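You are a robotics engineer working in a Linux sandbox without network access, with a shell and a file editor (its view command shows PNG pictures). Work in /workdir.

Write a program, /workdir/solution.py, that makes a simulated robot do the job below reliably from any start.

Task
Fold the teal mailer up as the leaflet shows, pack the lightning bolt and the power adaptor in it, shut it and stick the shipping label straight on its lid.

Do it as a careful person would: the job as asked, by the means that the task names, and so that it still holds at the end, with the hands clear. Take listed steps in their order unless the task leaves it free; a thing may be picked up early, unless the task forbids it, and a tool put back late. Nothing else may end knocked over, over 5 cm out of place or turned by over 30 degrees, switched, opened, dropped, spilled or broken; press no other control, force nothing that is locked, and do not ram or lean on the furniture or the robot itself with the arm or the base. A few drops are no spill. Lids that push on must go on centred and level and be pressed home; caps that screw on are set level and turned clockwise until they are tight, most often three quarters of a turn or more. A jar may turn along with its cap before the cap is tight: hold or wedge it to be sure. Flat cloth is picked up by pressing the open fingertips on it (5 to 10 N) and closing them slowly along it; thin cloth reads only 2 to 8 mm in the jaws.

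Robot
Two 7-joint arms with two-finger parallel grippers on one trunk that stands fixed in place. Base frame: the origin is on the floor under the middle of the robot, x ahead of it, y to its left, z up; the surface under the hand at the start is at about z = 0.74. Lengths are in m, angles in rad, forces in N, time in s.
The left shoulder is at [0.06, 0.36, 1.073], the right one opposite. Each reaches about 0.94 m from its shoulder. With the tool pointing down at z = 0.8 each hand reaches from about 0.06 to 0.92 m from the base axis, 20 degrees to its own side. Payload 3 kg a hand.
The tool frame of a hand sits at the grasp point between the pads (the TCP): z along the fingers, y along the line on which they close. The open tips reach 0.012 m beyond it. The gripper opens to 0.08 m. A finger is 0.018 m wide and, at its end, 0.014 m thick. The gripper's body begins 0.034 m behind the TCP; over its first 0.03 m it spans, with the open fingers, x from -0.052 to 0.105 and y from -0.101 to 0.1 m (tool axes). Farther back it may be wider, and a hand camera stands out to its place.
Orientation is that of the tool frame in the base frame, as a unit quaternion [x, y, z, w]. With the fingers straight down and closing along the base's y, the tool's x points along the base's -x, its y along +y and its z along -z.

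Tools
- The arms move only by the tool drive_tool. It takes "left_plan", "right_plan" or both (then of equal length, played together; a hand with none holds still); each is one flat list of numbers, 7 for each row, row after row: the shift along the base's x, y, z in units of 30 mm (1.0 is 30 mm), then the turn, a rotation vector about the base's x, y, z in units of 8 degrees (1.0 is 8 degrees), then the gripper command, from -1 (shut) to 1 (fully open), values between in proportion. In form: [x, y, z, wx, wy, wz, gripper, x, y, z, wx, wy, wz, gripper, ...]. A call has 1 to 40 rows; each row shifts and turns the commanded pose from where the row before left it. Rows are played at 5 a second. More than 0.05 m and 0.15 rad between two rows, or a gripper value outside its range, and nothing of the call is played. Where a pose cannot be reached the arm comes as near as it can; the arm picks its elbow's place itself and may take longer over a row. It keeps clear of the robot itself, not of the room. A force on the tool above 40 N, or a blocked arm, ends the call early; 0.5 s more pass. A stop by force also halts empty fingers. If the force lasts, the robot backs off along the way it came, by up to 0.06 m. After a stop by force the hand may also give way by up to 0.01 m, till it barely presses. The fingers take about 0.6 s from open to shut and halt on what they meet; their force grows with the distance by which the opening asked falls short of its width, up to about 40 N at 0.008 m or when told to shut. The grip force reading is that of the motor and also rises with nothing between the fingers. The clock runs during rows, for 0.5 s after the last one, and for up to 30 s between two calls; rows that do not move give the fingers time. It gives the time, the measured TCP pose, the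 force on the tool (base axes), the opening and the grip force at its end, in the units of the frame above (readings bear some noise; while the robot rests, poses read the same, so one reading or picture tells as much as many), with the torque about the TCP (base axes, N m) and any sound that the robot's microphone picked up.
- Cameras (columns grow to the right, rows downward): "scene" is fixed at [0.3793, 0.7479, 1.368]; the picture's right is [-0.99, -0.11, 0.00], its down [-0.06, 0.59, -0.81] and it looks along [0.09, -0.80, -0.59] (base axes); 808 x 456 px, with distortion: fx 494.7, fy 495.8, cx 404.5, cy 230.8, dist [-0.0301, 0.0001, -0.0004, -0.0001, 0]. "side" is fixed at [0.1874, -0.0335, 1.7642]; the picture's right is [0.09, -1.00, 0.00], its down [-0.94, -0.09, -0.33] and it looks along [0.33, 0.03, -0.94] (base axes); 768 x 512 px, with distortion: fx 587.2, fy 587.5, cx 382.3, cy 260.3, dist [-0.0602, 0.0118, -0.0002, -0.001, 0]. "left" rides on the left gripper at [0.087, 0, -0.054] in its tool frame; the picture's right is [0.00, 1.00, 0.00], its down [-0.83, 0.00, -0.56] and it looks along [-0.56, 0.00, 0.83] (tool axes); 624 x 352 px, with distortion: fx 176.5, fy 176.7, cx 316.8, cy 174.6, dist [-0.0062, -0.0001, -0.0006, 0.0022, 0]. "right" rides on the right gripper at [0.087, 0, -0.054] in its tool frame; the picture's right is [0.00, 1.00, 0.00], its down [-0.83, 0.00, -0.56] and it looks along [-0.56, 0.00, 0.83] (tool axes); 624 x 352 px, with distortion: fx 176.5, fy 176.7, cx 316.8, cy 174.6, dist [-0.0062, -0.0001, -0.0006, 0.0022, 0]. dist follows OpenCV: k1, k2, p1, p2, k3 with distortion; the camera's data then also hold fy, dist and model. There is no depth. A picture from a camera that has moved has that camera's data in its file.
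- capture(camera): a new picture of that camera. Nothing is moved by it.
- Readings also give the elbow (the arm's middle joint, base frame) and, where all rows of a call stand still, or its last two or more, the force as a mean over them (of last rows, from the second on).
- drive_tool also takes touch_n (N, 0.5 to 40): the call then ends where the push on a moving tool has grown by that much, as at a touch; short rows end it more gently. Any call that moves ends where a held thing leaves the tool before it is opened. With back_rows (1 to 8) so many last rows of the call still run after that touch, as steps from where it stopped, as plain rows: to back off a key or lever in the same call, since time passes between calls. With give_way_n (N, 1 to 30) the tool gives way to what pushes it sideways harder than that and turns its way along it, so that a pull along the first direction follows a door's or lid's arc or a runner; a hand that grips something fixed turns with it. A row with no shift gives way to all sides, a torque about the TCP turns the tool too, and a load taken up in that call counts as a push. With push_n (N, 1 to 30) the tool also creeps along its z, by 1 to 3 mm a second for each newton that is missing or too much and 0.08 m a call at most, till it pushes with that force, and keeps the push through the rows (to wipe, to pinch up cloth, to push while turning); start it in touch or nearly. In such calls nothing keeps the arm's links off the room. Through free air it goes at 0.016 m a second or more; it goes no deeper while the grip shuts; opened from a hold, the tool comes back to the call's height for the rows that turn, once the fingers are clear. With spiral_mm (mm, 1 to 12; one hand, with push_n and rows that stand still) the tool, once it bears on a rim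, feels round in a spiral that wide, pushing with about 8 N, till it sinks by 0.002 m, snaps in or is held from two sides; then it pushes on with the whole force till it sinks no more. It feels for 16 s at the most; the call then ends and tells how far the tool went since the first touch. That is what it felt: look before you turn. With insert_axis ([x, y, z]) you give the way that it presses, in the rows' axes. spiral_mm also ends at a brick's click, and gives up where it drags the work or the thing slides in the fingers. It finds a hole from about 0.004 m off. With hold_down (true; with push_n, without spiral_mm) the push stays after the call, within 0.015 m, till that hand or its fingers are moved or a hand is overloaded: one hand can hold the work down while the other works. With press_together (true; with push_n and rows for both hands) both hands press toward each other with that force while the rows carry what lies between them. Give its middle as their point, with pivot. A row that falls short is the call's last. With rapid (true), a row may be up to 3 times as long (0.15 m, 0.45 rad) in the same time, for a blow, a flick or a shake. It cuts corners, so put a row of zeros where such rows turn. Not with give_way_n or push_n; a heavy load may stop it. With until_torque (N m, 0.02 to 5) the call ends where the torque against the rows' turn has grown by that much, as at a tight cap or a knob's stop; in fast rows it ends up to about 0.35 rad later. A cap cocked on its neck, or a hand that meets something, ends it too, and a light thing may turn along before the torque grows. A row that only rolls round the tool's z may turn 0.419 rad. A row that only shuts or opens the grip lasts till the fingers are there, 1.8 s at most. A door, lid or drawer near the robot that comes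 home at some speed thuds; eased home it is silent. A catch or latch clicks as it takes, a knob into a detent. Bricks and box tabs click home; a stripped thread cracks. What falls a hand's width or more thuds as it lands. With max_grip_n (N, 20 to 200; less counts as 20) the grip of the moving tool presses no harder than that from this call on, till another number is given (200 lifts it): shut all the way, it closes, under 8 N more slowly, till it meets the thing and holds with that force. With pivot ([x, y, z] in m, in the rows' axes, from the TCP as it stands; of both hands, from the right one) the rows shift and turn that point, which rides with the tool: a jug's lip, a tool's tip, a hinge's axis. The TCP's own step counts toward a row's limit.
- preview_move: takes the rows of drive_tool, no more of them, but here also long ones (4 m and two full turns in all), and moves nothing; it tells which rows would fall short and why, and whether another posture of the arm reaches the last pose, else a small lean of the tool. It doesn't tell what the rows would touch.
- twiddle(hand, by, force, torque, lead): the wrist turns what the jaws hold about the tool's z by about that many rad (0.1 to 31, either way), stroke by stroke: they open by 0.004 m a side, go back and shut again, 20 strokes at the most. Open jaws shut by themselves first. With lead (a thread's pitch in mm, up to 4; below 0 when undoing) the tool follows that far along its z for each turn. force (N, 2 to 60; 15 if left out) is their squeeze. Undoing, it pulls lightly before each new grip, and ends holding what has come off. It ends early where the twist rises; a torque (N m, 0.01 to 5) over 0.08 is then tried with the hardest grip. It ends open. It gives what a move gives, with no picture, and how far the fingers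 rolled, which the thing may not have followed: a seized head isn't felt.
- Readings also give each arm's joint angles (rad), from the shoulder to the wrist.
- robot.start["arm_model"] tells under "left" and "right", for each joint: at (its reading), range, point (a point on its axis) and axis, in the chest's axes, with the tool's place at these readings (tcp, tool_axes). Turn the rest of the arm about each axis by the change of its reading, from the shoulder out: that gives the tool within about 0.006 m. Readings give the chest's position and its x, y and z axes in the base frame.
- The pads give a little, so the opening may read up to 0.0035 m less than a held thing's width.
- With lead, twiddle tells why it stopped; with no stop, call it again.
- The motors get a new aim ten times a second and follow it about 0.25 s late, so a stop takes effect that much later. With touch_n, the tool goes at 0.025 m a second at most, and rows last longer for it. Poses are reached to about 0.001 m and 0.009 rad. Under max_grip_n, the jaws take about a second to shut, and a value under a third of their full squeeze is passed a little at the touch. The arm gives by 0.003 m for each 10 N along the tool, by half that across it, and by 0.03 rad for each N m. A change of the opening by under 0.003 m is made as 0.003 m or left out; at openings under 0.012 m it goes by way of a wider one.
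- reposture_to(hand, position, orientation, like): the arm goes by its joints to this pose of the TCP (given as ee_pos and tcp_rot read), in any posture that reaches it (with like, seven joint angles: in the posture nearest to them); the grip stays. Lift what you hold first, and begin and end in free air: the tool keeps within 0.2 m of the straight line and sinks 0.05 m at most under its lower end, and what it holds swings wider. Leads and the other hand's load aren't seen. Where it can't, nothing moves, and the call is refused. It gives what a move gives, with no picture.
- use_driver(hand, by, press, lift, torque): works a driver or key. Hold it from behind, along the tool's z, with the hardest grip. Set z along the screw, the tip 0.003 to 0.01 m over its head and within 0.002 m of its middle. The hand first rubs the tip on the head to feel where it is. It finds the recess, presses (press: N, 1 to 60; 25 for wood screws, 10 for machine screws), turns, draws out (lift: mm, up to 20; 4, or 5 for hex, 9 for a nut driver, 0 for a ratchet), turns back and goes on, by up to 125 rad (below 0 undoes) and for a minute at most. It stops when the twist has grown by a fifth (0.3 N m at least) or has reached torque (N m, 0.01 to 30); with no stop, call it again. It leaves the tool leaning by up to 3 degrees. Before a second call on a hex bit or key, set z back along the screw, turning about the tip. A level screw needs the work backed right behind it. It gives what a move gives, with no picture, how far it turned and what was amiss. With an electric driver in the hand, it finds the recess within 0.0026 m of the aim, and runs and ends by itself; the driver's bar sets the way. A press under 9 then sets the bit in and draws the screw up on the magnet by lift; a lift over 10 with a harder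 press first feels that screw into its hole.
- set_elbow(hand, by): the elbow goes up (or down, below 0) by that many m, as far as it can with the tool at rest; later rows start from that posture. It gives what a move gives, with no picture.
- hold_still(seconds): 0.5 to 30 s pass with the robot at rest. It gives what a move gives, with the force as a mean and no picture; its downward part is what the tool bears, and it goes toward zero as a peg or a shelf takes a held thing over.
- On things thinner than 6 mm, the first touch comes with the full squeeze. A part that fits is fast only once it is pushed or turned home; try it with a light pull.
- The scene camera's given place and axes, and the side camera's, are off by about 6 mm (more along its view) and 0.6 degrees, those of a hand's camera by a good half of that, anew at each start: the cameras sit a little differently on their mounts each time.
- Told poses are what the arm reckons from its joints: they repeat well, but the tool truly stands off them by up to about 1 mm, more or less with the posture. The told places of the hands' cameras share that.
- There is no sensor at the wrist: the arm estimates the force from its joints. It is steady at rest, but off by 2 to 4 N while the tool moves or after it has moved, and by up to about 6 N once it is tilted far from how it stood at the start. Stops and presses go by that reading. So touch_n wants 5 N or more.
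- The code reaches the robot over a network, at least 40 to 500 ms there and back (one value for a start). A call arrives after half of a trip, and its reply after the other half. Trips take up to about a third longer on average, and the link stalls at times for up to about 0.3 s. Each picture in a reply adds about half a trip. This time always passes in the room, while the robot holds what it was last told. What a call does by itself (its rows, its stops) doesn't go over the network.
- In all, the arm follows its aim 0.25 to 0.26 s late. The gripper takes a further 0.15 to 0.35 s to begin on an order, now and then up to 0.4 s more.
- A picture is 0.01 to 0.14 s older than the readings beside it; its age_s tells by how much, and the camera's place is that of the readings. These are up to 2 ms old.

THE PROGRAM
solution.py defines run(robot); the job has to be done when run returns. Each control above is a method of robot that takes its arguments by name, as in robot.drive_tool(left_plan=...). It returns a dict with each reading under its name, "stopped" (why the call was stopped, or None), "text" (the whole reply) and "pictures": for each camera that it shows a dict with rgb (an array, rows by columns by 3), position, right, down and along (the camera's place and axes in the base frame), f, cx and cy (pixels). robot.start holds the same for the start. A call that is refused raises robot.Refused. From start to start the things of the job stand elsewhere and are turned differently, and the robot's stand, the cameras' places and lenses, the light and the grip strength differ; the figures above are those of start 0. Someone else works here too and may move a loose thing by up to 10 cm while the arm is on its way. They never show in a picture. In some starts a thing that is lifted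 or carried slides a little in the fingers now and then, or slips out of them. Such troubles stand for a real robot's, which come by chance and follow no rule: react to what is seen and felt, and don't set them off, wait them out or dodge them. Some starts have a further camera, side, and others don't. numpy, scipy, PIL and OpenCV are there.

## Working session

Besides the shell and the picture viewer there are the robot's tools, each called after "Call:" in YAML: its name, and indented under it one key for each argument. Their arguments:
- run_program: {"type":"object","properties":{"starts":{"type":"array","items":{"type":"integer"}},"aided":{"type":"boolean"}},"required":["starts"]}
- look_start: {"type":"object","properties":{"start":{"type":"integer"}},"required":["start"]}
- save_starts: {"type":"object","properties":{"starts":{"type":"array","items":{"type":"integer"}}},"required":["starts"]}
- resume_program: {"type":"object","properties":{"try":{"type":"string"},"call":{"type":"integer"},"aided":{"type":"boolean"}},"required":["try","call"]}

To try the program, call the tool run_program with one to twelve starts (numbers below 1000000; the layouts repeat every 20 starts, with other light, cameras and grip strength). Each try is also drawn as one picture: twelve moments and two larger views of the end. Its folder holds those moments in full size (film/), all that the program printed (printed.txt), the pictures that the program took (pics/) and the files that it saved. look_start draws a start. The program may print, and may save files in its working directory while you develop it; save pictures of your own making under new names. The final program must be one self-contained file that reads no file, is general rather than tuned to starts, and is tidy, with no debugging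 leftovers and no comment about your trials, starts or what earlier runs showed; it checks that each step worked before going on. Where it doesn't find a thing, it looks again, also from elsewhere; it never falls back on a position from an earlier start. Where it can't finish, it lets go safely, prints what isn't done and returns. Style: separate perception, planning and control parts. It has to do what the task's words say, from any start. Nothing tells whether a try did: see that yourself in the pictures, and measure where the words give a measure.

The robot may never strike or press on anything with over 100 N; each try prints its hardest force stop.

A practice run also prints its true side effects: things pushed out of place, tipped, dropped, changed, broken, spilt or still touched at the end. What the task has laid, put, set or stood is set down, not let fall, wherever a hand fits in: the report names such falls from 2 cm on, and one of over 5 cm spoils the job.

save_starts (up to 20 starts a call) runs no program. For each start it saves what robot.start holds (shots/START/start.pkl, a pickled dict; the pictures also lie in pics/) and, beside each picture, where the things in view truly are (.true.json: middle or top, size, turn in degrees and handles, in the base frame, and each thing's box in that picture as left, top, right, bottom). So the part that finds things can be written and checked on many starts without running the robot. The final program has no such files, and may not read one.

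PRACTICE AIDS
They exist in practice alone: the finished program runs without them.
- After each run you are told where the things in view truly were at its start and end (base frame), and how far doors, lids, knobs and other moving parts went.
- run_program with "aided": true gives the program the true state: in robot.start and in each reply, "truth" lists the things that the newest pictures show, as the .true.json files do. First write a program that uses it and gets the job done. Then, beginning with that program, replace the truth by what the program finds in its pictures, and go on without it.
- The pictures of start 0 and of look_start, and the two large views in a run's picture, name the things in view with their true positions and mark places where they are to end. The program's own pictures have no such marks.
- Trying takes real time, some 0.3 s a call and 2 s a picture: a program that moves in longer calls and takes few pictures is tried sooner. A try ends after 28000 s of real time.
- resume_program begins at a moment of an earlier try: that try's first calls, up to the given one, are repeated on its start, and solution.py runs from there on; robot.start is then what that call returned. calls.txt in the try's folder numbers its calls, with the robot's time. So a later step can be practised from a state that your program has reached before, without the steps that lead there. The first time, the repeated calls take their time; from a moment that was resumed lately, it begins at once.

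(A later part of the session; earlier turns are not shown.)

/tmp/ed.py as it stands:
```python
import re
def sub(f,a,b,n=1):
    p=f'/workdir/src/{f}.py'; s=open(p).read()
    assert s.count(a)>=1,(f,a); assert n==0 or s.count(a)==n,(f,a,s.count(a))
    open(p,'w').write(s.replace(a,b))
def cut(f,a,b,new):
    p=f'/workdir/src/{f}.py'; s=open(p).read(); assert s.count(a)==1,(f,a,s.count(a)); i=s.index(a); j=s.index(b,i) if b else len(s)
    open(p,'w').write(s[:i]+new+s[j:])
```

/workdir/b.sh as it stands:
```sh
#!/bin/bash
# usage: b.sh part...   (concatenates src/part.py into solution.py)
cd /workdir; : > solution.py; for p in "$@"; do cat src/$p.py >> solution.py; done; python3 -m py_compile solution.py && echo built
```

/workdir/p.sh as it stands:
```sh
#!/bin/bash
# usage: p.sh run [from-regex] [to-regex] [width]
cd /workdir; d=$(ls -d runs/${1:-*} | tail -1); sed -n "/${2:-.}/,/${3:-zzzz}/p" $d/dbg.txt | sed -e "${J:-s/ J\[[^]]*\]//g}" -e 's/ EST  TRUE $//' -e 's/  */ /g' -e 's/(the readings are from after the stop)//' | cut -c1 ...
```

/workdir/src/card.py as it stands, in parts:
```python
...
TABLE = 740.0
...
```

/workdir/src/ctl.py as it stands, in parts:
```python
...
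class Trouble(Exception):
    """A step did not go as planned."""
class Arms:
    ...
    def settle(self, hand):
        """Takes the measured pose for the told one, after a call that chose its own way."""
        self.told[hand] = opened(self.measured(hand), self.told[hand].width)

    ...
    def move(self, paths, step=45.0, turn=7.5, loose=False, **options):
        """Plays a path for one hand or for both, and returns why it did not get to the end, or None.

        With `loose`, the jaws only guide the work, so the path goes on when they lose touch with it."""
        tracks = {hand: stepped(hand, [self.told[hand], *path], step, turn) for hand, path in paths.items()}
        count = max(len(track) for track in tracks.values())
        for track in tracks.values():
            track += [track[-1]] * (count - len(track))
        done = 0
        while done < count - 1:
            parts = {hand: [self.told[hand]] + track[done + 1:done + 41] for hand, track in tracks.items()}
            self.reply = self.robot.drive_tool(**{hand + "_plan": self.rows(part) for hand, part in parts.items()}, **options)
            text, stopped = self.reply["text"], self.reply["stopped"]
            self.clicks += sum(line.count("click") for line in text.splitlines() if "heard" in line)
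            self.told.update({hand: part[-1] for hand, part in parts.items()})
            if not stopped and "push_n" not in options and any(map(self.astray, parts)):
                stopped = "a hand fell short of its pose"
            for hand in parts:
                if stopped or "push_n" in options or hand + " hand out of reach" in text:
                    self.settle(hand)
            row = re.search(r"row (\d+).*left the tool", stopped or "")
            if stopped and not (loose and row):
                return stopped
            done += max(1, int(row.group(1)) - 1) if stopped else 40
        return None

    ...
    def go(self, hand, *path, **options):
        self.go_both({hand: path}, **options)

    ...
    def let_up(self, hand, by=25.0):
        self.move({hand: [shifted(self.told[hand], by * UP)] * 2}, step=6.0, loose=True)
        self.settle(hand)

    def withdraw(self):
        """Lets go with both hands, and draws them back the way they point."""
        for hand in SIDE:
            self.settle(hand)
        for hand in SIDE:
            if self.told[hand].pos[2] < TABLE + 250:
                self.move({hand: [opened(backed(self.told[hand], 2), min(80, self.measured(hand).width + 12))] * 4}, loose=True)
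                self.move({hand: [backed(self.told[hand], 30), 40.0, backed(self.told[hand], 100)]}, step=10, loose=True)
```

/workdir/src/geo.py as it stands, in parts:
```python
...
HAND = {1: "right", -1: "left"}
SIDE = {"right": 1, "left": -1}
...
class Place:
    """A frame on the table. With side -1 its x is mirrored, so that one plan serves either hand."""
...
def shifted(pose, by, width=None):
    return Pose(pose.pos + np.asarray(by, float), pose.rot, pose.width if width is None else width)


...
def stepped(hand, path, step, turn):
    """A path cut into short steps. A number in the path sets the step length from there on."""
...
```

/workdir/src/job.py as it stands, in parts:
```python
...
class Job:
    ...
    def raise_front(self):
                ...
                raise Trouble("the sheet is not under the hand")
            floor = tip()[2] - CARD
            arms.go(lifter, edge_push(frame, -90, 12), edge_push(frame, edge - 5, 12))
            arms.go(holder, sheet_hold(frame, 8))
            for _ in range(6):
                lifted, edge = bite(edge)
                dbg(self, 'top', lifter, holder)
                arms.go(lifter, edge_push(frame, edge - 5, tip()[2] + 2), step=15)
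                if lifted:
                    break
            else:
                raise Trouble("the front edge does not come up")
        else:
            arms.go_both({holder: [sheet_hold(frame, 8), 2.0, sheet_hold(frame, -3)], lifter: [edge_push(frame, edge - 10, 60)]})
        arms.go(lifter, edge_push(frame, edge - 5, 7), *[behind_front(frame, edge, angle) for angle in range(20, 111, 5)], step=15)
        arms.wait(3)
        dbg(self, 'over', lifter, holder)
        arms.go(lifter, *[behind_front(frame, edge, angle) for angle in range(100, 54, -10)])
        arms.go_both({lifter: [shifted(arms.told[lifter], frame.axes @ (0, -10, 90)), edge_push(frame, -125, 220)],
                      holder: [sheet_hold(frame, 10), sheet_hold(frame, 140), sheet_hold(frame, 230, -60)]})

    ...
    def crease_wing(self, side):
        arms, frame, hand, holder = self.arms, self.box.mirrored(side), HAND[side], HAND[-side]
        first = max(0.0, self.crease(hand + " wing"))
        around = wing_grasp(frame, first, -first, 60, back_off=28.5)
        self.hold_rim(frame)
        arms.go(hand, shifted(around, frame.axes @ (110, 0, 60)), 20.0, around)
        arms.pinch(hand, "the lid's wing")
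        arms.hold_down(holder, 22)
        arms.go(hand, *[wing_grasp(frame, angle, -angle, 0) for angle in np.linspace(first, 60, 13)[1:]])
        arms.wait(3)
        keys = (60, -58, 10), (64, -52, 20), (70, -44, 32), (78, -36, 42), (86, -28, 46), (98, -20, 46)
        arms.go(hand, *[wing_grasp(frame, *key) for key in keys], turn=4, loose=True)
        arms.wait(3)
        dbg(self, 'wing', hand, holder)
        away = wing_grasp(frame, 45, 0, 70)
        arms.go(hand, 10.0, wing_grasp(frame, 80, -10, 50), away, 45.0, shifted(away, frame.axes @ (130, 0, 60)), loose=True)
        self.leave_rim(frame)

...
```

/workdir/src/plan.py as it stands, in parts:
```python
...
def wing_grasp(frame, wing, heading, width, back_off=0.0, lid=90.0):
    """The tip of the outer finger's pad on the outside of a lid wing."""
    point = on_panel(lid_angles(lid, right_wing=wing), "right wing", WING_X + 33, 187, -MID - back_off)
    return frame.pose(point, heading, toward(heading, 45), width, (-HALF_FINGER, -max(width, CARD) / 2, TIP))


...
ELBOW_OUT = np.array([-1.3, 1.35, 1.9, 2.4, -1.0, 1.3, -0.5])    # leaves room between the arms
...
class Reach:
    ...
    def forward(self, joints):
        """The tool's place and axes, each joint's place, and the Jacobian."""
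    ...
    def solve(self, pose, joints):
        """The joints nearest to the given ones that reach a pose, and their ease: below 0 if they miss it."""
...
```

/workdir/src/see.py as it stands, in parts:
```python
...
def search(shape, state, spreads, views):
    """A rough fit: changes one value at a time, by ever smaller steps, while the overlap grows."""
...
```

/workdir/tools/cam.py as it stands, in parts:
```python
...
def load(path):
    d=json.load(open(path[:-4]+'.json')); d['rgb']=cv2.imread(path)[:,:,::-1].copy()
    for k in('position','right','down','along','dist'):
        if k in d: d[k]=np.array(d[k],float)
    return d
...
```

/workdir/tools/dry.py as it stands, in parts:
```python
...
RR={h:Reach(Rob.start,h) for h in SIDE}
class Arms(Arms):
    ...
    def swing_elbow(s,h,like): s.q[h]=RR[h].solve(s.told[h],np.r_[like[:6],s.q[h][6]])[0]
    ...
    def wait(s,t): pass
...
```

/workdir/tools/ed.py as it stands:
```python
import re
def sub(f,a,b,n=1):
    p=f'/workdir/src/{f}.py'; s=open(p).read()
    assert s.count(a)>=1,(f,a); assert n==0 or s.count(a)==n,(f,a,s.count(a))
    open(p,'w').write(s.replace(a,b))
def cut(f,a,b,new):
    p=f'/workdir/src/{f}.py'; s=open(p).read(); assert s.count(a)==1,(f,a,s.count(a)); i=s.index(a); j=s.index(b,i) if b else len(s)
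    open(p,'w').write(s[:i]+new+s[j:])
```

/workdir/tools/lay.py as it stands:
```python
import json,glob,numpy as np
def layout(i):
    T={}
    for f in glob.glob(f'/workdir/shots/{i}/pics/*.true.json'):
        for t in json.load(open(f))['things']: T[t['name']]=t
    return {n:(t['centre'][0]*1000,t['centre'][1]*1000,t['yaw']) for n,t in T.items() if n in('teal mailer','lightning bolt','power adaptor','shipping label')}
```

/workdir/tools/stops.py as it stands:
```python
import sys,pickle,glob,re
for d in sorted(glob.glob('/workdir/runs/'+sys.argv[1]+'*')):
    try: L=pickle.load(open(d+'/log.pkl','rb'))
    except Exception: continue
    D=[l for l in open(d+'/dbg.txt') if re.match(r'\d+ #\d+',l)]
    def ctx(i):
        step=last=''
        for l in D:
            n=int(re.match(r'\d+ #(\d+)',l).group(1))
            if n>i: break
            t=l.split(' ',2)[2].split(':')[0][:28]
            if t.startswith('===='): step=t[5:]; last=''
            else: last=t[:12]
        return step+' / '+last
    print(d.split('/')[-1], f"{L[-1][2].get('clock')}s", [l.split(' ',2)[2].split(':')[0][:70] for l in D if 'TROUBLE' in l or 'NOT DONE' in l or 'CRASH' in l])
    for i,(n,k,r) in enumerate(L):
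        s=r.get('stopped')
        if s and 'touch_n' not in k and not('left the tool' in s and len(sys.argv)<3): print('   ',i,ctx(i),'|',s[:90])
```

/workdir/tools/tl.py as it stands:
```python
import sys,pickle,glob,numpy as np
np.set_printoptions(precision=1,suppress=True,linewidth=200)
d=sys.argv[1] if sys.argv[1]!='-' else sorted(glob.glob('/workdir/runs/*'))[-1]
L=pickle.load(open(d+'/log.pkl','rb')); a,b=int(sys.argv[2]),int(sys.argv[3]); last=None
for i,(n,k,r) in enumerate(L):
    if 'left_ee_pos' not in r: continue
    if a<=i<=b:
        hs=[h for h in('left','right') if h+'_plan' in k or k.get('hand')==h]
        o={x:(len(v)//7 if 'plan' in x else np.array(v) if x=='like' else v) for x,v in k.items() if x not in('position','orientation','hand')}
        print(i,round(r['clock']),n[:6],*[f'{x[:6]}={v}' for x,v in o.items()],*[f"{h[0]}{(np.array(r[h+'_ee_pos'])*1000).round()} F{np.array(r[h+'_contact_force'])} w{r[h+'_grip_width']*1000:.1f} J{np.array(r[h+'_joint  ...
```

```bash
cd /workdir; cat > /tmp/c.py <<'E'
exec(open('/workdir/tools/dry.py').read())
np.set_printoptions(precision=2,suppress=True,linewidth=200)
for side in (1,-1):
 for org in ((475,10),(475,150),(475,-60)):
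  frame=Place((*org,TABLE),-90,side); Rh=RR[HAND[side]]
  W=lambda *a,**k: wing_grasp(frame,*a,**k)
  for q0 in ([-1.,1.,1.1,2.4,-2.,.1,.6],[-1,1.2,1.2,2.4,-2,.3,.4]):
    q,_=Rh.solve(W(98,-20,46),np.array(q0))
    w,e=Rh.solve(W(98,-20,46),np.r_[ELBOW_OUT[:6],q[6]])
    print(side,org,q,w,round(e,2),round(Rh.forward(w)[2][3,2]-Rh.forward(q)[2][3,2]))
    away=W(45,0,70); o=[]
    for p in stepped(HAND[side],[W(98,-20,46),W(80,-10,50),away,shifted(away,frame.axes@(130,0,60))],25,6):
        w,e=Rh.solve(p,w); o.append(w[5])
    print('    ',np.array(o))
E
python3 /tmp/c.py
```

```text
1 (475, 10) [-0.93  1.02  1.12  2.4  -2.01  0.11  0.59] [-1.18  1.58  1.27  2.49 -1.96  0.62  0.2 ] 0.33 -161
     [0.62 0.59 0.58 0.58 0.6  0.63 0.67 0.7  0.74 0.78 0.83 0.88 0.93]
1 (475, 10) [-1.03  1.2   1.19  2.44 -1.94  0.28  0.41] [-1.17  1.57  1.27  2.49 -1.96  0.61  0.2 ] 0.32 -109
     [0.61 0.58 0.57 0.57 0.59 0.62 0.66 0.69 0.73 0.77 0.82 0.87 0.92]
1 (475, 150) [-0.62  1.26  1.21  2.2  -2.06  0.39  0.72] [-0.7   1.49  1.3   2.23 -2.08  0.58  0.57] 0.33 -65
     [0.58 0.54 0.51 0.48 0.46 0.47 0.49 0.5  0.52 0.55 0.58 0.61 0.65]
1 (475, 150) [-0.67  1.4   1.27  2.22 -2.07  0.51  0.63] [-0.7   1.49  1.3   2.23 -2.08  0.58  0.57] 0.33 -26
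     [0.58 0.54 0.5  0.47 0.46 0.46 0.48 0.5  0.52 0.54 0.57 0.61 0.65]
1 (475, -60) [-1.01  0.83  1.    2.46 -1.89 -0.12  0.44] [-1.43  1.62  1.25  2.59 -1.83  0.66 -0.06] 0.34 -222
     [0.66 0.66 0.67 0.69 0.72 0.76 0.81 0.85 0.89 0.94 0.99 1.04 1.09]
1 (475, -60) [-1.18  1.04  1.12  2.54 -1.73  0.11  0.15] [-1.42  1.6   1.25  2.59 -1.83  0.64 -0.05] 0.33 -163
     [0.64 0.64 0.64 0.66 0.7  0.75 0.79 0.83 0.88 0.93 0.97 1.02 1.08]
-1 (475, 10) [-0.96  0.98  1.1   2.42 -1.98  0.06  0.55] [-1.25  1.59  1.26  2.52 -1.93  0.63  0.13] 0.33 -176
     [0.63 0.61 0.6  0.61 0.63 0.66 0.71 0.74 0.78 0.82 0.87 0.92 0.97]
-1 (475, 10) [-1.08  1.16  1.17  2.47 -1.9   0.24  0.35] [-1.24  1.57  1.26  2.52 -1.93  0.61  0.14] 0.33 -122
     [0.61 0.6  0.59 0.59 0.62 0.65 0.7  0.73 0.77 0.82 0.86 0.91 0.96]
-1 (475, 150) [-0.85  0.58  0.64  2.43 -1.93 -0.49  0.46] [-1.75  1.7   1.24  2.66 -1.65  0.79 -0.4 ] 0.38 -297
     [0.79 0.82 0.85 0.89 0.93 0.98 1.03 1.07 1.12 1.16 1.21 1.25 1.3 ]
-1 (475, 150) [-1.51  1.07  1.18  2.69 -1.24  0.18 -0.52] [-1.71  1.6   1.24  2.66 -1.6   0.69 -0.39] 0.35 -161
     [0.69 0.72 0.76 0.8  0.85 0.9  0.96 1.01 1.05 1.1  1.15 1.2  1.25]
-1 (475, -60) [-0.83  1.12  1.16  2.34 -2.04  0.23  0.66] [-1.    1.54  1.29  2.41 -2.02  0.6   0.36] 0.33 -123
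     [0.6  0.57 0.54 0.53 0.53 0.55 0.58 0.61 0.64 0.68 0.72 0.77 0.82]
-1 (475, -60) [-0.9   1.28  1.22  2.37 -2.01  0.37  0.52] [-1.    1.54  1.28  2.41 -2.02  0.6   0.36] 0.33 -77
     [0.6  0.56 0.54 0.52 0.52 0.54 0.58 0.61 0.64 0.68 0.72 0.76 0.81]
```

```bash
cd /workdir; python3 - <<'E'
exec(open('tools/ed.py').read())
sub('job','''        arms.go(hand, *[wing_grasp(frame, *key) for key in keys], turn=4, loose=True)
        arms.wait(3)
''','''        arms.go(hand, *[wing_grasp(frame, *key) for key in keys], turn=4, loose=True)
        arms.swing_elbow(hand, ELBOW_OUT)   # or the wrist may flip over on the way out
        arms.wait(2)
''')
E
J=s/x/x/ ./p.sh '079_start3*' 'raising the front' 'raising the back' 250; python3 tools/tl.py runs/079_start3 44 90 | cut -c1-260
```

```text
52 #39 ==== raising the front wall 0:
59 #44 confirm: sup 0.84 at(498,-36,-86) err(-2.2,1.3,-0.2)
70 #49 in: r[ 27.2 -126.9 12.5] w0.0 F[ 0.1 -3. 0.5] J[-0.5 0.8 1. 2.5 -1.4 0.7 1.6] l[ 1.2 20.2 17.3] w40.0 F[-1.4 5. 17.6] J[-0.3 1.4 1.2 1.7 -1. 1.2 -1.8] box[0. 2. 1.] -86/0 
71 #50 in: r[ 27.2 -126.7 12.5] w0.0 F[ 2.2 -9.4 1.7] J[-0.5 0.8 1. 2.5 -1.4 0.7 1.6] l[ 1.2 20.1 17.3] w40.0 F[-2.1 7. 17.2] J[-0.3 1.4 1.2 1.7 -1. 1.2 -1.8] box[0. 2. 1.] -86/0 
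72 #51 in: r[ 27.1 -126.4 12.5] w0.0 F[ 3.2 -14.7 2.6] J[-0.5 0.8 1. 2.5 -1.4 0.7 1.6] l[ 1.2 20.2 17.3] w40.0 F[-2. 7.4 17.1] J[-0.3 1.4 1.2 1.7 -1. 1.2 -1.8] box[0. 2. 1.] -86/0 
74 #52 top: r[ 26.6 -125.2 25.5] w0.0 F[-0.2 0.1 0.4] J[-0.5 0.8 1. 2.5 -1.3 0.7 1.6] l[ 1.6 20.7 17.7] w40.0 F[0. 0.2 0.9] J[-0.3 1.4 1.2 1.7 -1. 1.3 -1.8] box[-1. 3. 1.] -86/0 
78 #54 in: r[ 27.6 -122.5 12.3] w0.0 F[-1.1 -1. 0.4] J[-0.5 0.8 1. 2.4 -1.4 0.7 1.6] l[ 0.8 21.4 17.6] w40.0 F[-0.2 1.3 1.8] J[-0.3 1.4 1.2 1.7 -1. 1.2 -1.8] box[-1. 6. 2.] -86/0 
80 #55 in: r[ 27.8 -119.9 12.4] w0.0 F[-0.8 -0.4 1. ] J[-0.5 0.8 1. 2.4 -1.4 0.7 1.6] l[ 0.7 18.9 17.6] w40.0 F[-0.3 0.1 0.5] J[-0.3 1.4 1.2 1.7 -1. 1.2 -1.8] box[-0. 9. 2.] -86/0 
81 #56 in: r[ 27. -117.6 12.3] w0.0 F[-1. -2.9 3.1] J[-0.5 0.8 1. 2.4 -1.4 0.7 1.6] l[ 0.4 17.6 17.9] w40.0 F[0. 0.6 0.8] J[-0.3 1.4 1.2 1.7 -1. 1.2 -1.8] box[-1. 11. 2.] -86/0 
83 #57 in: r[ 27.4 -114.6 12.3] w0.0 F[ 0.7 -1.8 3.3] J[-0.5 0.8 1. 2.4 -1.4 0.7 1.6] l[ 0.6 14.8 17.8] w40.0 F[-0.4 1.6 1.5] J[-0.3 1.4 1.2 1.7 -1. 1.2 -1.8] box[-1. 14. 2.] -86/0 
84 #58 in: r[ 27.2 -112. 12.2] w0.0 F[ 1.2 -2.9 3.5] J[-0.5 0.8 1. 2.4 -1.4 0.7 1.6] l[ 0. 13.6 17.8] w40.0 F[-0. 1.1 1.2] J[-0.3 1.4 1.2 1.7 -1. 1.2 -1.7] box[-1. 16. 1.] -86/0 
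86 #59 in: r[ 26.8 -108.8 12.3] w0.0 F[-0.6 -0.2 0.2] J[-0.5 0.8 1. 2.4 -1.4 0.7 1.6] l[-0.1 11.8 17.6] w40.0 F[0.2 1. 1.8] J[-0.3 1.4 1.2 1.7 -1. 1.2 -1.7] box[-2. 19. 2.] -86/0 
88 #60 top: r[ 26.4 -84.8 58.9] w0.0 F[-0.5 -0.2 0.1] J[-0.6 0.8 1.1 2.4 -1.2 0.7 1.4] l[ 0.4 11.4 17.6] w40.0 F[0.5 0.3 1.7] J[-0.3 1.4 1.2 1.7 -1. 1.2 -1.7] box[-1. 23. 1.] -85/0 
94 #62 in: r[ 26.4 -105.9 12.2] w0.0 F[-0. -0.3 1.2] J[-0.5 0.8 1. 2.4 -1.4 0.7 1.6] l[-0.1 20.9 17.6] w40.0 F[-1. -1.6 1.6] J[-0.3 1.4 1.2 1.7 -1. 1.3 -1.8] box[-1. 23. 1.] -85/0 
95 #63 in: r[ 26.3 -103.4 12.4] w0.0 F[-0.1 -0.5 1.3] J[-0.5 0.8 1. 2.4 -1.4 0.7 1.5] l[-1.2 19.2 17.9] w40.0 F[-1. -0.7 0.3] J[-0.3 1.4 1.2 1.7 -1. 1.2 -1.8] box[-1. 25. 2.] -85/0 
97 #64 in: r[ 26. -100.2 12.3] w0.0 F[ 0.2 -0.5 1. ] J[-0.5 0.9 1. 2.4 -1.4 0.7 1.5] l[-1.1 16.7 17.7] w40.0 F[-0.5 -0.9 0.2] J[-0.3 1.4 1.2 1.7 -1. 1.2 -1.8] box[-1. 28. 2.] -85/0 
98 #65 in: r[ 26. -97.7 12.7] w0.0 F[ 0.1 -0.2 0.5] J[-0.5 0.9 1. 2.4 -1.3 0.7 1.5] l[-1.2 14.6 17.8] w40.0 F[ 0.2 -1.2 0. ] J[-0.3 1.4 1.2 1.7 -1. 1.2 -1.7] box[-2. 31. 2.] -85/0 
100 #66 in: r[ 25.4 -94.6 12.5] w0.0 F[ 0.1 -1.3 1.4] J[-0.5 0.9 1. 2.4 -1.3 0.7 1.5] l[-1.4 12.8 17.8] w40.0 F[-0.1 -1.2 -0.2] J[-0.3 1.4 1.2 1.7 -1. 1.2 -1.7] box[-2. 34. 1.] -85/0 
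101 #67 in: r[ 25.5 -92.5 12.5] w0.0 F[ 0.2 -1.1 1.2] J[-0.4 0.9 1. 2.4 -1.3 0.7 1.5] l[-1.4 10.5 17.7] w40.0 F[ 0.9 -1.9 -0.3] J[-0.3 1.4 1.2 1.7 -1. 1.2 -1.7] box[-2. 36. 2.] -85/0 
104 #68 top: r[ 25.1 -68.4 59.7] w0.0 F[-0.1 -0.1 -0.2] J[-0.5 0.8 1.1 2.4 -1.2 0.8 1.4] l[-1.3 10.4 17.6] w40.0 F[ 0.9 -2.4 -0.3] J[-0.3 1.4 1.2 1.7 -1. 1.2 -1.7] box[-1. 39. 1.] -85/0 
110 #70 in: r[ 24.2 -91.7 12.4] w0.0 F[-0.7 -1.7 0.5] J[-0.4 0.9 1. 2.4 -1.3 0.7 1.5] l[-1.6 20.3 18. ] w40.0 F[ 0.4 -1.6 1.8] J[-0.3 1.4 1.2 1.7 -1. 1.2 -1.8] box[-1. 39. 2.] -85/0 
111 #71 in: r[ 24.1 -88.7 12.7] w0.0 F[-1.3 -3.1 0.1] J[-0.4 0.9 1. 2.4 -1.3 0.7 1.5] l[-1.7 17.9 18.2] w40.0 F[ 0. -1.4 1.4] J[-0.3 1.4 1.2 1.7 -1. 1.2 -1.8] box[-2. 39. 2.] -85/0 
112 #72 in: r[ 24.2 -86. 12.5] w0.0 F[-1.2 -2.7 -0.2] J[-0.4 0.9 1. 2.4 -1.3 0.7 1.5] l[-1.9 16.1 18.1] w40.0 F[-0.1 -1. 1.1] J[-0.3 1.4 1.2 1.7 -1. 1.2 -1.8] box[-2. 42. 2.] -86/0 
114 #73 in: r[ 24.5 -83.2 12.3] w0.0 F[-0.9 -2.6 -0.5] J[-0.4 0.9 1. 2.3 -1.3 0.7 1.5] l[-1.8 13.5 18. ] w40.0 F[-1. -0.9 0.8] J[-0.3 1.4 1.2 1.7 -1. 1.2 -1.7] box[-1. 45. 2.] -86/0 
115 #74 in: r[ 24. -79.8 12.3] w0.0 F[-0.9 -2.3 -0.1] J[-0.4 0.9 1. 2.3 -1.3 0.7 1.5] l[-1.8 11.2 18.3] w40.0 F[-1.2 -1.9 0.2] J[-0.3 1.4 1.2 1.7 -1. 1.2 -1.7] box[-2. 49. 2.] -86/0 
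117 #75 in: r[ 23.7 -77.2 12.4] w0.0 F[-0.5 -1.6 0.1] J[-0.4 0.9 1. 2.3 -1.3 0.7 1.5] l[-2. 9.5 18.2] w40.0 F[-0.5 -2.2 0.7] J[-0.3 1.4 1.2 1.7 -1. 1.2 -1.7] box[-2. 51. 2.] -86/0 
120 #76 top: r[ 23.6 -55.7 58.9] w0.0 F[ 0.2 -10.6 -1.7] J[-0.5 0.8 1.1 2.3 -1.2 0.8 1.4] l[-3.2 12.4 19.3] w40.0 F[-0.4 7.9 2. ] J[-0.3 1.4 1.2 1.7 -1. 1.2 -1.8] box[-1. 54. 2.] -86/0 
126 #78 TROUBLE a hand fell short of its pose: l[-5. 17.4 17.9] w40.0 F[ 2.5 19.7 -3.8] J[-0.3 1.4 1.2 1.7 -1. 1.2 -1.8] r[ 20. -10.9 65.5] w0.0 F[ -1.5 -24.5 11.5] J[-0.4 0.7 1. 2.3 -1.5 0.6 1.6] box[-1. 55. 1.] -86/0 
136 #87 look: sup 1.00 at(551,-31,-86) err(-1.9,-0.5,-0.3)
136 #87 ==== raising the front wall 1:
144 #92 confirm: sup 0.84 at(551,-30,-86) err(-2.3,1.0,-0.4)
155 #97 in: r[ 28.9 -126.8 12.1] w0.0 F[-0.3 -4.3 2.3] J[-0.4 0.8 0.9 2.3 -1.2 0.6 1.4] l[ 0.8 20.9 17.4] w39.8 F[-2.9 1.3 17.2] J[-0.3 1.5 1.2 1.5 -1. 1.3 -1.9] box[-0. 2. 1.] -86/0 
156 #98 in: r[ 28.9 -126.6 12.1] w0.0 F[ 0.4 -11. 2.2] J[-0.4 0.8 0.9 2.3 -1.2 0.6 1.4] l[ 0.8 20.8 17.4] w39.8 F[ 0.4 7.1 15.7] J[-0.3 1.5 1.2 1.5 -1. 1.3 -1.9] box[-0. 2. 1.] -86/0 
159 #99 top: r[ 28.6 -105.4 60.1] w0.0 F[ 1. -12.6 6.1] J[-0.5 0.7 1. 2.3 -1.1 0.7 1.3] l[ 0.8 20.9 17.4] w39.8 F[-0.6 7.3 15.6] J[-0.3 1.5 1.2 1.5 -1. 1.3 -1.9] box[-0. 2. 1.] -86/0 f=48
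169 #102 over: r[ 28.8 -49.5 61.4] w0.0 F[-1. -3.7 1.7] J[-0.3 0.7 0.9 2.3 -1.4 0.6 1.6] l[ 0.8 20. 17.4] w39.6 F[-2.1 4.5 17.3] J[-0.3 1.5 1.2 1.5 -1. 1.3 -1.9] box[-0. 1. 1.] -86/0 f=111
175 #108 look: sup 1.00 at(549,-31,-86) err(-2.5,-0.1,-0.4) EST f=61 TRUE f=62
175 #108 ==== raising the back wall 0:
44 62 drive_ left_p=3 right_=3 l[549. -35. 775.] F[-0.4 -0.7  0.3] w40.0 J[-0.3  1.4  1.2  1.6 -1.   1.3 -1.8] r[400. -73. 759.] F[0.8 0.5 0.7] w0.0 J[-0.5  0.9  1.   2.4 -1.4  0.7  1.5] 
45 64 drive_ right_=9 touch_=5 r[400. -74. 755.] F[0.1 0.  0.6] w0.0 J[-0.5  0.9  1.   2.4 -1.4  0.7  1.5] stopped in row 7 (right hand): the force on the tool changed by as much as was asked; the 
46 65 drive_ right_=2 r[368. -74. 764.] F[0.8 1.  0.8] w0.0 J[-0.5  0.8  1.   2.5 -1.4  0.7  1.6] 
47 66 drive_ left_p=1 l[519. -37. 763.] F[ 0.6  1.2 -1. ] w40.0 J[-0.3  1.4  1.2  1.7 -1.   1.3 -1.8] 
48 70 drive_ right_=17 left_p=17 l[518. -37. 757.] F[ 4.9  1.7 17.6] w40.0 J[-0.3  1.4  1.2  1.7 -1.   1.2 -1.8] r[373. -73. 752.] F[-3.  -0.3  0.5] w0.0 J[-0.5  0.8  1.   2.5 -1.4  0.7  1.6] 
49 71 drive_ right_=4 left_p=4 l[518. -37. 757.] F[ 6.8  2.6 17.2] w40.0 J[-0.3  1.4  1.2  1.7 -1.   1.2 -1.8] r[374. -73. 752.] F[-9.2 -2.8  1.7] w0.0 J[-0.5  0.8  1.   2.5 -1.4  0.7  1.6] 
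50 72 drive_ right_=2 left_p=2 l[518. -37. 757.] F[ 7.2  2.5 17.1] w40.0 J[-0.3  1.4  1.2  1.7 -1.   1.2 -1.8] r[374. -72. 752.] F[-14.5  -4.2   2.6] w0.0 J[-0.5  0.8  1.   2.5 -1.4  0.7  1.6] 
51 74 drive_ right_=12 r[375. -72. 766.] F[0.1 0.2 0.4] w0.0 J[-0.5  0.8  1.   2.5 -1.3  0.7  1.6] stopped in row 5 (left hand): the force on the tool passed its limit at 40 N (the readings
52 74 drive_ right_=1 r[370. -74. 767.] F[ 0.9  0.  -0.5] w0.0 J[-0.5  0.8  1.   2.5 -1.3  0.7  1.6] 
53 78 drive_ right_=17 left_p=17 l[520. -36. 758.] F[1.3 0.3 1.8] w40.0 J[-0.3  1.4  1.2  1.7 -1.   1.2 -1.8] r[378. -73. 752.] F[-1.1  1.   0.4] w0.0 J[-0.5  0.8  1.   2.4 -1.4  0.7  1.6] 
54 80 drive_ right_=4 left_p=4 l[517. -36. 758.] F[0.1 0.3 0.5] w40.0 J[-0.3  1.4  1.2  1.7 -1.   1.2 -1.8] r[380. -73. 752.] F[-0.5  0.8  1. ] w0.0 J[-0.5  0.8  1.   2.4 -1.4  0.7  1.6] 
55 81 drive_ right_=4 left_p=4 l[516. -36. 758.] F[0.6 0.  0.8] w40.0 J[-0.3  1.4  1.2  1.7 -1.   1.2 -1.8] r[383. -72. 752.] F[-3.   0.8  3.1] w0.0 J[-0.5  0.8  1.   2.4 -1.4  0.7  1.6] 
56 83 drive_ right_=4 left_p=4 l[513. -37. 758.] F[1.6 0.5 1.5] w40.0 J[-0.3  1.4  1.2  1.7 -1.   1.2 -1.8] r[386. -72. 752.] F[-1.8 -0.8  3.3] w0.0 J[-0.5  0.8  1.   2.4 -1.4  0.7  1.6] 
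57 84 drive_ right_=4 left_p=4 l[512. -36. 758.] F[1.1 0.1 1.2] w40.0 J[-0.3  1.4  1.2  1.7 -1.   1.2 -1.7] r[388. -72. 752.] F[-2.8 -1.4  3.5] w0.0 J[-0.5  0.8  1.   2.4 -1.4  0.7  1.6] 
58 86 drive_ right_=4 left_p=4 l[510. -36. 758.] F[ 1.  -0.1  1.8] w40.0 J[-0.3  1.4  1.2  1.7 -1.   1.2 -1.7] r[391. -71. 752.] F[-0.2  0.6  0.2] w0.0 J[-0.5  0.8  1.   2.4 -1.4  0.7  1.6] 
59 88 drive_ right_=12 r[415. -69. 799.] F[-0.2  0.5  0.1] w0.0 J[-0.6  0.8  1.1  2.4 -1.2  0.7  1.4] 
60 90 drive_ right_=2 r[386. -71. 801.] F[1.1 0.5 0.6] w0.0 J[-0.6  0.7  1.1  2.5 -1.2  0.7  1.5] 
61 94 drive_ right_=19 left_p=19 l[519. -36. 758.] F[-1.7  0.9  1.6] w40.0 J[-0.3  1.4  1.2  1.7 -1.   1.3 -1.8] r[394. -70. 752.] F[-0.3  0.   1.2] w0.0 J[-0.5  0.8  1.   2.4 -1.4  0.7  1.6] 
62 95 drive_ right_=4 left_p=4 l[517. -34. 758.] F[-0.8  0.9  0.3] w40.0 J[-0.3  1.4  1.2  1.7 -1.   1.2 -1.8] r[397. -70. 752.] F[-0.5  0.1  1.3] w0.0 J[-0.5  0.8  1.   2.4 -1.4  0.7  1.5] 
63 97 drive_ right_=4 left_p=4 l[515. -35. 758.] F[-0.9  0.4  0.2] w40.0 J[-0.3  1.4  1.2  1.7 -1.   1.2 -1.8] r[400. -70. 752.] F[-0.5 -0.2  1. ] w0.0 J[-0.5  0.9  1.   2.4 -1.4  0.7  1.5] 
64 98 drive_ right_=4 left_p=4 l[513. -35. 758.] F[-1.2 -0.3  0. ] w40.0 J[-0.3  1.4  1.2  1.7 -1.   1.2 -1.7] r[402. -69. 753.] F[-0.2 -0.1  0.5] w0.0 J[-0.5  0.9  1.   2.4 -1.3  0.7  1.5] 
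65 100 drive_ right_=4 left_p=4 l[511. -35. 758.] F[-1.2  0.  -0.2] w40.0 J[-0.3  1.4  1.2  1.7 -1.   1.2 -1.7] r[406. -69. 752.] F[-1.3 -0.2  1.4] w0.0 J[-0.5  0.9  1.   2.4 -1.3  0.7  1.5] 
66 101 drive_ right_=4 left_p=4 l[508. -35. 758.] F[-1.8 -1.  -0.3] w40.0 J[-0.3  1.4  1.2  1.7 -1.   1.2 -1.7] r[408. -69. 752.] F[-1.1 -0.3  1.2] w0.0 J[-0.4  0.9  1.   2.4 -1.3  0.7  1.5] 
67 104 drive_ right_=12 r[432. -67. 800.] F[-0.1  0.1 -0.2] w0.0 J[-0.5  0.8  1.1  2.4 -1.2  0.8  1.4] 
68 105 drive_ right_=3 r[402. -69. 802.] F[0.7 0.6 0. ] w0.0 J[-0.6  0.8  1.1  2.4 -1.2  0.7  1.5] 
69 110 drive_ right_=19 left_p=19 l[518. -34. 758.] F[-1.6 -0.5  1.8] w40.0 J[-0.3  1.4  1.2  1.7 -1.   1.2 -1.8] r[408. -67. 752.] F[-1.7  0.6  0.5] w0.0 J[-0.4  0.9  1.   2.4 -1.3  0.7  1.5] 
70 111 drive_ right_=4 left_p=4 l[516. -34. 758.] F[-1.4 -0.1  1.4] w40.0 J[-0.3  1.4  1.2  1.7 -1.   1.2 -1.8] r[411. -67. 753.] F[-3.2  1.1  0.1] w0.0 J[-0.4  0.9  1.   2.4 -1.3  0.7  1.5] 
71 112 drive_ right_=4 left_p=4 l[514. -34. 758.] F[-1.   0.   1.1] w40.0 J[-0.3  1.4  1.2  1.7 -1.   1.2 -1.8] r[414. -67. 752.] F[-2.8  1.  -0.2] w0.0 J[-0.4  0.9  1.   2.4 -1.3  0.7  1.5] 
72 114 drive_ right_=4 left_p=4 l[511. -34. 758.] F[-1.   0.9  0.8] w40.0 J[-0.3  1.4  1.2  1.7 -1.   1.2 -1.7] r[417. -67. 752.] F[-2.7  0.7 -0.5] w0.0 J[-0.4  0.9  1.   2.3 -1.3  0.7  1.5] 
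73 115 drive_ right_=4 left_p=4 l[509. -34. 758.] F[-2.   1.1  0.2] w40.0 J[-0.3  1.4  1.2  1.7 -1.   1.2 -1.7] r[420. -66. 752.] F[-2.4  0.7 -0.1] w0.0 J[-0.4  0.9  1.   2.3 -1.3  0.7  1.5] 
74 117 drive_ right_=4 left_p=4 l[507. -34. 758.] F[-2.2  0.4  0.7] w40.0 J[-0.3  1.4  1.2  1.7 -1.   1.2 -1.7] r[423. -66. 752.] F[-1.6  0.4  0.1] w0.0 J[-0.4  0.9  1.   2.3 -1.3  0.7  1.5] 
75 120 drive_ right_=12 r[444. -64. 799.] F[-10.6  -0.9  -1.7] w0.0 J[-0.5  0.8  1.1  2.3 -1.2  0.8  1.4] 
76 121 drive_ right_=3 r[416. -66. 802.] F[ 0.1  0.8 -0.1] w0.0 J[-0.6  0.8  1.1  2.4 -1.2  0.7  1.4] 
77 126 drive_ right_=22 r[489. -58. 806.] F[-24.5  -0.1  11.5] w0.0 J[-0.4  0.7  1.   2.3 -1.5  0.6  1.6] 
78 127 drive_ right_=4 r[490. -61. 805.] F[-22.4  -5.6   6.6] w10.8 J[-0.4  0.7  1.   2.3 -1.5  0.6  1.6] 
79 128 drive_ right_=5 r[488. -63. 814.] F[-14.8  -4.6  -9.3] w11.0 J[-0.5  0.7  1.   2.3 -1.5  0.7  1.6] 
80 130 drive_ left_p=4 l[516. -30. 765.] F[12.5  5.4  9.4] w52.0 J[-0.4  1.4  1.2  1.7 -1.   1.2 -1.8] 
81 131 drive_ left_p=5 l[529. -24. 795.] F[ 3.4 -1.  -1.2] w52.0 J[-0.4  1.4  1.2  1.7 -1.   1.3 -1.8] stopped in row 5 (left hand): the force on the tool passed its limit at 59 N (the readings
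82 135 drive_ left_p=17 right_=17 l[ 496.  148. 1070.] F[-0.7  0.7  1.8] w0.0 J[-1.4  1.   1.9  2.4 -0.8  1.  -0.6] r[ 507. -216. 1091.] F[ 0.7 -0.2 -0.9] w0.0 J[-1.4  1.3  1.9  2.3 -0.9  1.3 -0.6] 
83 136 drive_ right_=1 r[ 498. -222. 1070.] F[ 0.1  0.7 -0.2] w0.0 J[-1.4  1.3  1.9  2.4 -0.9  1.3 -0.6] 
84 137 hold_s second=0.5 
87 140 drive_ left_p=3 right_=3 l[ 550.  153. 1070.] F[-3.2 -1.1 -0.2] w0.0 J[-1.2  1.   1.8  2.2 -0.7  1.1 -0.7] r[ 551. -216. 1070.] F[-0.5 -0.8  0.3] w0.0 J[-1.3  1.3  1.9  2.2 -0.9  1.3 -0.6] 
88 144 drive_ left_p=15 right_=15 l[602. -29. 874.] F[-0.3 -0.6  2.2] w39.6 J[-0.2  1.3  1.3  1.4 -0.9  1.5 -1.9] r[444. -66. 873.] F[-0.5  0.1  0.7] w0.0 J[-0.7  0.6  1.3  2.4 -0.9  0.8  1.2] 
89 145 hold_s second=0.5 
```

```bash
cd /workdir; ./p.sh '079_start4*' 'raising the front' 'raising the back' 200; python3 tools/tl.py runs/079_start4 110 122 | sed -E 's/J\[[^]]*\]//g' | cut -c1-330; grep -l "passed its limit" runs/07[49]*/calls.txt | wc -l; python3 tools/stops.py 074
```

```text
127 #106 ==== raising the front wall 0:
134 #111 confirm: sup 0.86 at(519,3,-118) err(-0.0,-0.8,0.3)
143 #116 top: l[ -29.1 -129.8 12.9] w9.8 F[-1.3 0. 1.1] r[-0.9 20.7 18. ] w40.0 F[ 1.6 -0.2 2.5] box[-2. -0. 1.] -118/0 
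147 #118 top: l[ -27.3 -128.8 12.2] w0.0 F[ 0. -0.7 1.7] r[-0.8 20.6 17.9] w40.0 F[ 2. -1. 4.] box[-2. -0. 1.] -118/0 
152 #120 in: l[ -28.3 -128.7 12.3] w0.0 F[-2. -9.3 3.9] r[-1.1 21.4 17.4] w40.1 F[ 8. 4.6 21.9] box[-3. -1. 1.] -118/0 
153 #121 in: l[ -28.3 -128.7 12.3] w0.0 F[ -1.1 -12.5 4.4] r[-1.1 21.4 17.4] w40.1 F[ 7.8 4.8 21.6] box[-3. -1. 1.] -118/0 
156 #122 top: l[ -28.3 -106.3 61.1] w0.0 F[ -2.3 -11.9 8.4] r[-1.5 21.9 17.4] w40.1 F[ 4.4 7.7 20.7] box[-3. 0. 1.] -118/0 f=49
166 #125 over: l[-28.7 -52. 62. ] w0.0 F[-0.5 -2.7 2.2] r[-1.6 21.6 17.4] w40.1 F[ 4.7 6.8 21.1] box[-3. -1. 1.] -118/0 f=110
172 #131 look: sup 1.00 at(519,3,-118) err(-0.5,-1.6,0.0) EST f=61 TRUE f=61
172 #131 ==== raising the back wall 0:
111 137 drive_ right_=3 left_p=3 l[443.  73. 760.] F[-0.7  0.   0.5] w0.0  r[565. -21. 776.] F[ 0.  -1.1  1.4] w40.0  
112 138 drive_ left_p=9 touch_=5 l[443.  74. 755.] F[ 0.  -0.1  1.3] w0.0  stopped in row 6 (left hand): the force on the tool changed by as much as was asked; the c
113 139 drive_ left_p=2 l[414.  89. 764.] F[0.9 0.  1. ] w0.0  
114 140 drive_ right_=1 r[538.  -8. 763.] F[-0.4 -0.2  2.1] w40.0  
115 143 drive_ left_p=17 right_=17 l[417.  89. 753.] F[0.6 1.1 1.1] w9.8  r[537.  -6. 758.] F[-0.9 -1.3  2.5] w40.0  stopped in row 13 (left hand): the force on the tool passed its limit at 40 N (the reading
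116 144 drive_ left_p=1 l[413.  88. 754.] F[0.7 1.  0.4] w0.0  
117 147 drive_ left_p=17 right_=17 l[417.  87. 752.] F[-0.6  0.3  1.7] w0.0  r[537.  -6. 758.] F[-1.8 -1.3  4. ] w40.0  stopped in row 15 (left hand): the force on the tool passed its limit at 40 N (the reading
118 148 drive_ left_p=1 l[414.  90. 754.] F[-0.1 -0.1  0.4] w0.0  
119 152 drive_ left_p=17 right_=17 l[418.  87. 752.] F[-7.3  6.1  3.9] w0.0  r[538.  -7. 757.] F[ 0.3 -9.2 21.9] w40.1  
120 153 drive_ left_p=2 right_=2 l[418.  87. 752.] F[-10.5   6.8   4.4] w0.0  r[538.  -7. 757.] F[ 0.6 -9.1 21.6] w40.1  
121 156 drive_ left_p=12 l[438.  77. 801.] F[-9.5  7.6  8.4] w0.0  
122 157 drive_ left_p=2 l[414.  89. 803.] F[0.5 0.6 0.5] w0.0  
0
074_start0 Nones ['TROUBLE stopped in row 3 (left hand)', 'TROUBLE a hand fell short of its pose', 'TROUBLE a hand fell short of its pose', 'TROUBLE a hand fell short of its pose', 'TROUBLE a hand fell short of its pose']
    364 creasing the right wing / confirm | stopped in row 3 (left hand): the force on the tool passed its limit at 40 N (the readings
074_start10 Nones ['TROUBLE a hand fell short of its pose', 'TROUBLE the label is not between the jaws', 'TROUBLE the shipping label is nowhere to be seen', 'TROUBLE the shipping label is nowhere to be seen', 'TROUBLE the shipping label is nowhere to be seen', 'TROUBLE the shipping label is nowhere to be seen', 'NOT DONE laying the label on']
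074_start13 890.6s ['TROUBLE the label is not between the jaws', 'TROUBLE it found no way there; nothing moved', 'TROUBLE it found no way there; nothing moved', 'TROUBLE it found no way there; nothing moved', 'NOT DONE laying the label on']
    71 raising the front wall  / confirm | stopped in row 7 (right hand): the force on the tool passed its limit at 40 N (the reading
074_start17 Nones []
    69 raising the front wall  / confirm | stopped in row 9 (right hand): the force on the tool passed its limit at 40 N (the reading
    71 raising the front wall  / top | stopped in row 13 (right hand): the force on the tool passed its limit at 40 N (the readin
    359 creasing the right wing / confirm | stopped in row 2 (left hand): the force on the tool passed its limit at 40 N (the readings
074_start5 Nones ['TROUBLE stopped in row 2 (right hand)', 'TROUBLE stopped in row 2 (left hand)', 'TROUBLE the mailer has moved', 'TROUBLE the mailer has moved', 'NOT DONE raising the back wall']
    111 raising the back wall 1 / confirm | stopped in row 2 (right hand): the force on the tool passed its limit at 40 N (the reading
    134 raising the back wall 2 / carry left ( | stopped (left hand): the force on the tool passed its limit at 44 N (the readings are from
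    135 raising the back wall 2 / carry left ( | stopped in row 2 (left hand): the force on the tool passed its limit at 40 N (the readings
    137 raising the back wall 2 / TROUBLE stop | stopped in row 5 (left hand): the force on the tool passed its limit at 51 N (the readings
074_start9 Nones ['TROUBLE an ear has not stayed in']
    51 raising the front wall  / confirm | stopped in row 12 (left hand): the force on the tool passed its limit at 40 N (the reading
    53 raising the front wall  / top | stopped in row 12 (left hand): the force on the tool passed its limit at 40 N (the reading
    114 standing the walls up 0 / over | stopped in row 2 (left hand): the force on the tool passed its limit at 40 N (the readings
```

```bash
cd /workdir; python3 - <<'E'
exec(open('tools/ed.py').read())
sub('ctl','''            for hand in parts:
                if stopped or "push_n" in options or hand + " hand out of reach" in text:
                    self.settle(hand)
''','''            for hand in SIDE:
                if hand in parts and (stopped or "push_n" in options) or re.search(hand + r" hand(\\): the force| out of reach)", text):
                    self.settle(hand)
''')
sub('job','''                if lifted:
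                    break
            else:
                raise Trouble("the front edge does not come up")''','''                if lifted:
                    break
                arms.let_up(holder, 12)
            else:
                raise Trouble("the front edge does not come up")''')
E
grep -n "hand(" src/ctl.py; python3 - <<'E'
import pickle
L=pickle.load(open('/workdir/runs/079_start3/log.pkl','rb')); print(L[51][2]['text'][:700]); print(L[79][2]['text'][:500])
E
./b.sh geo card see plan ctl job dev m1
```

```text
65:                if hand in parts and (stopped or "push_n" in options) or re.search(hand + r" hand(\): the force| out of reach)", text):
clock: 73.7
left_ee_pos: [0.5189, -0.0372, 0.7577]
left_tcp_rot: [0.972, 0.117, -0.201, 0.023]
left_contact_force: [0.2, 0.0, 0.9]
left_moment: [0.08, 0.2, 0.06]
left_grip_width: 0.04
left_grip_force: 0.2
left_joint angles: [-0.321, 1.442, 1.208, 1.655, -1.031, 1.251, -1.759]
left_elbow: [0.3849, 0.3869, 1.0851]
right_ee_pos: [0.375, -0.0719, 0.7655]
right_tcp_rot: [-0.037, 0.999, 0.002, -0.004]
right_contact_force: [0.1, 0.2, 0.4]
right_moment: [-0.04, -0.02, -0.08]
right_grip_width: 0.0
right_grip_force: 21.2
right_joint angles: [-0.496, 0.81, 1.018, 2.468, -1.347, 0.677, 1.564]
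right_elbow: [0.321, -0.4211, 1.2591]
right joints allow a turn about the tool's z of: [0.524, -5.236]
chest pos
clock: 128.3
left_ee_pos: [0.5151, -0.0308, 0.7641]
left_tcp_rot: [0.969, 0.118, -0.217, 0.031]
left_contact_force: [13.0, 5.7, 11.6]
left_moment: [-0.61, 0.97, -0.09]
left_grip_width: 0.04
left_grip_force: 0.0
left_joint angles: [-0.349, 1.433, 1.213, 1.682, -0.997, 1.248, -1.772]
left_elbow: [0.3839, 0.396, 1.088]
right_ee_pos: [0.4878, -0.0631, 0.8136]
right_tcp_rot: [-0.04, 0.991, 0.001, 0.131]
right_contact_force: [-14.8, -4.6, -9.3]
right_moment: [-0.38, -0.2, 0.25]
right_grip_width: 0.011
built
```

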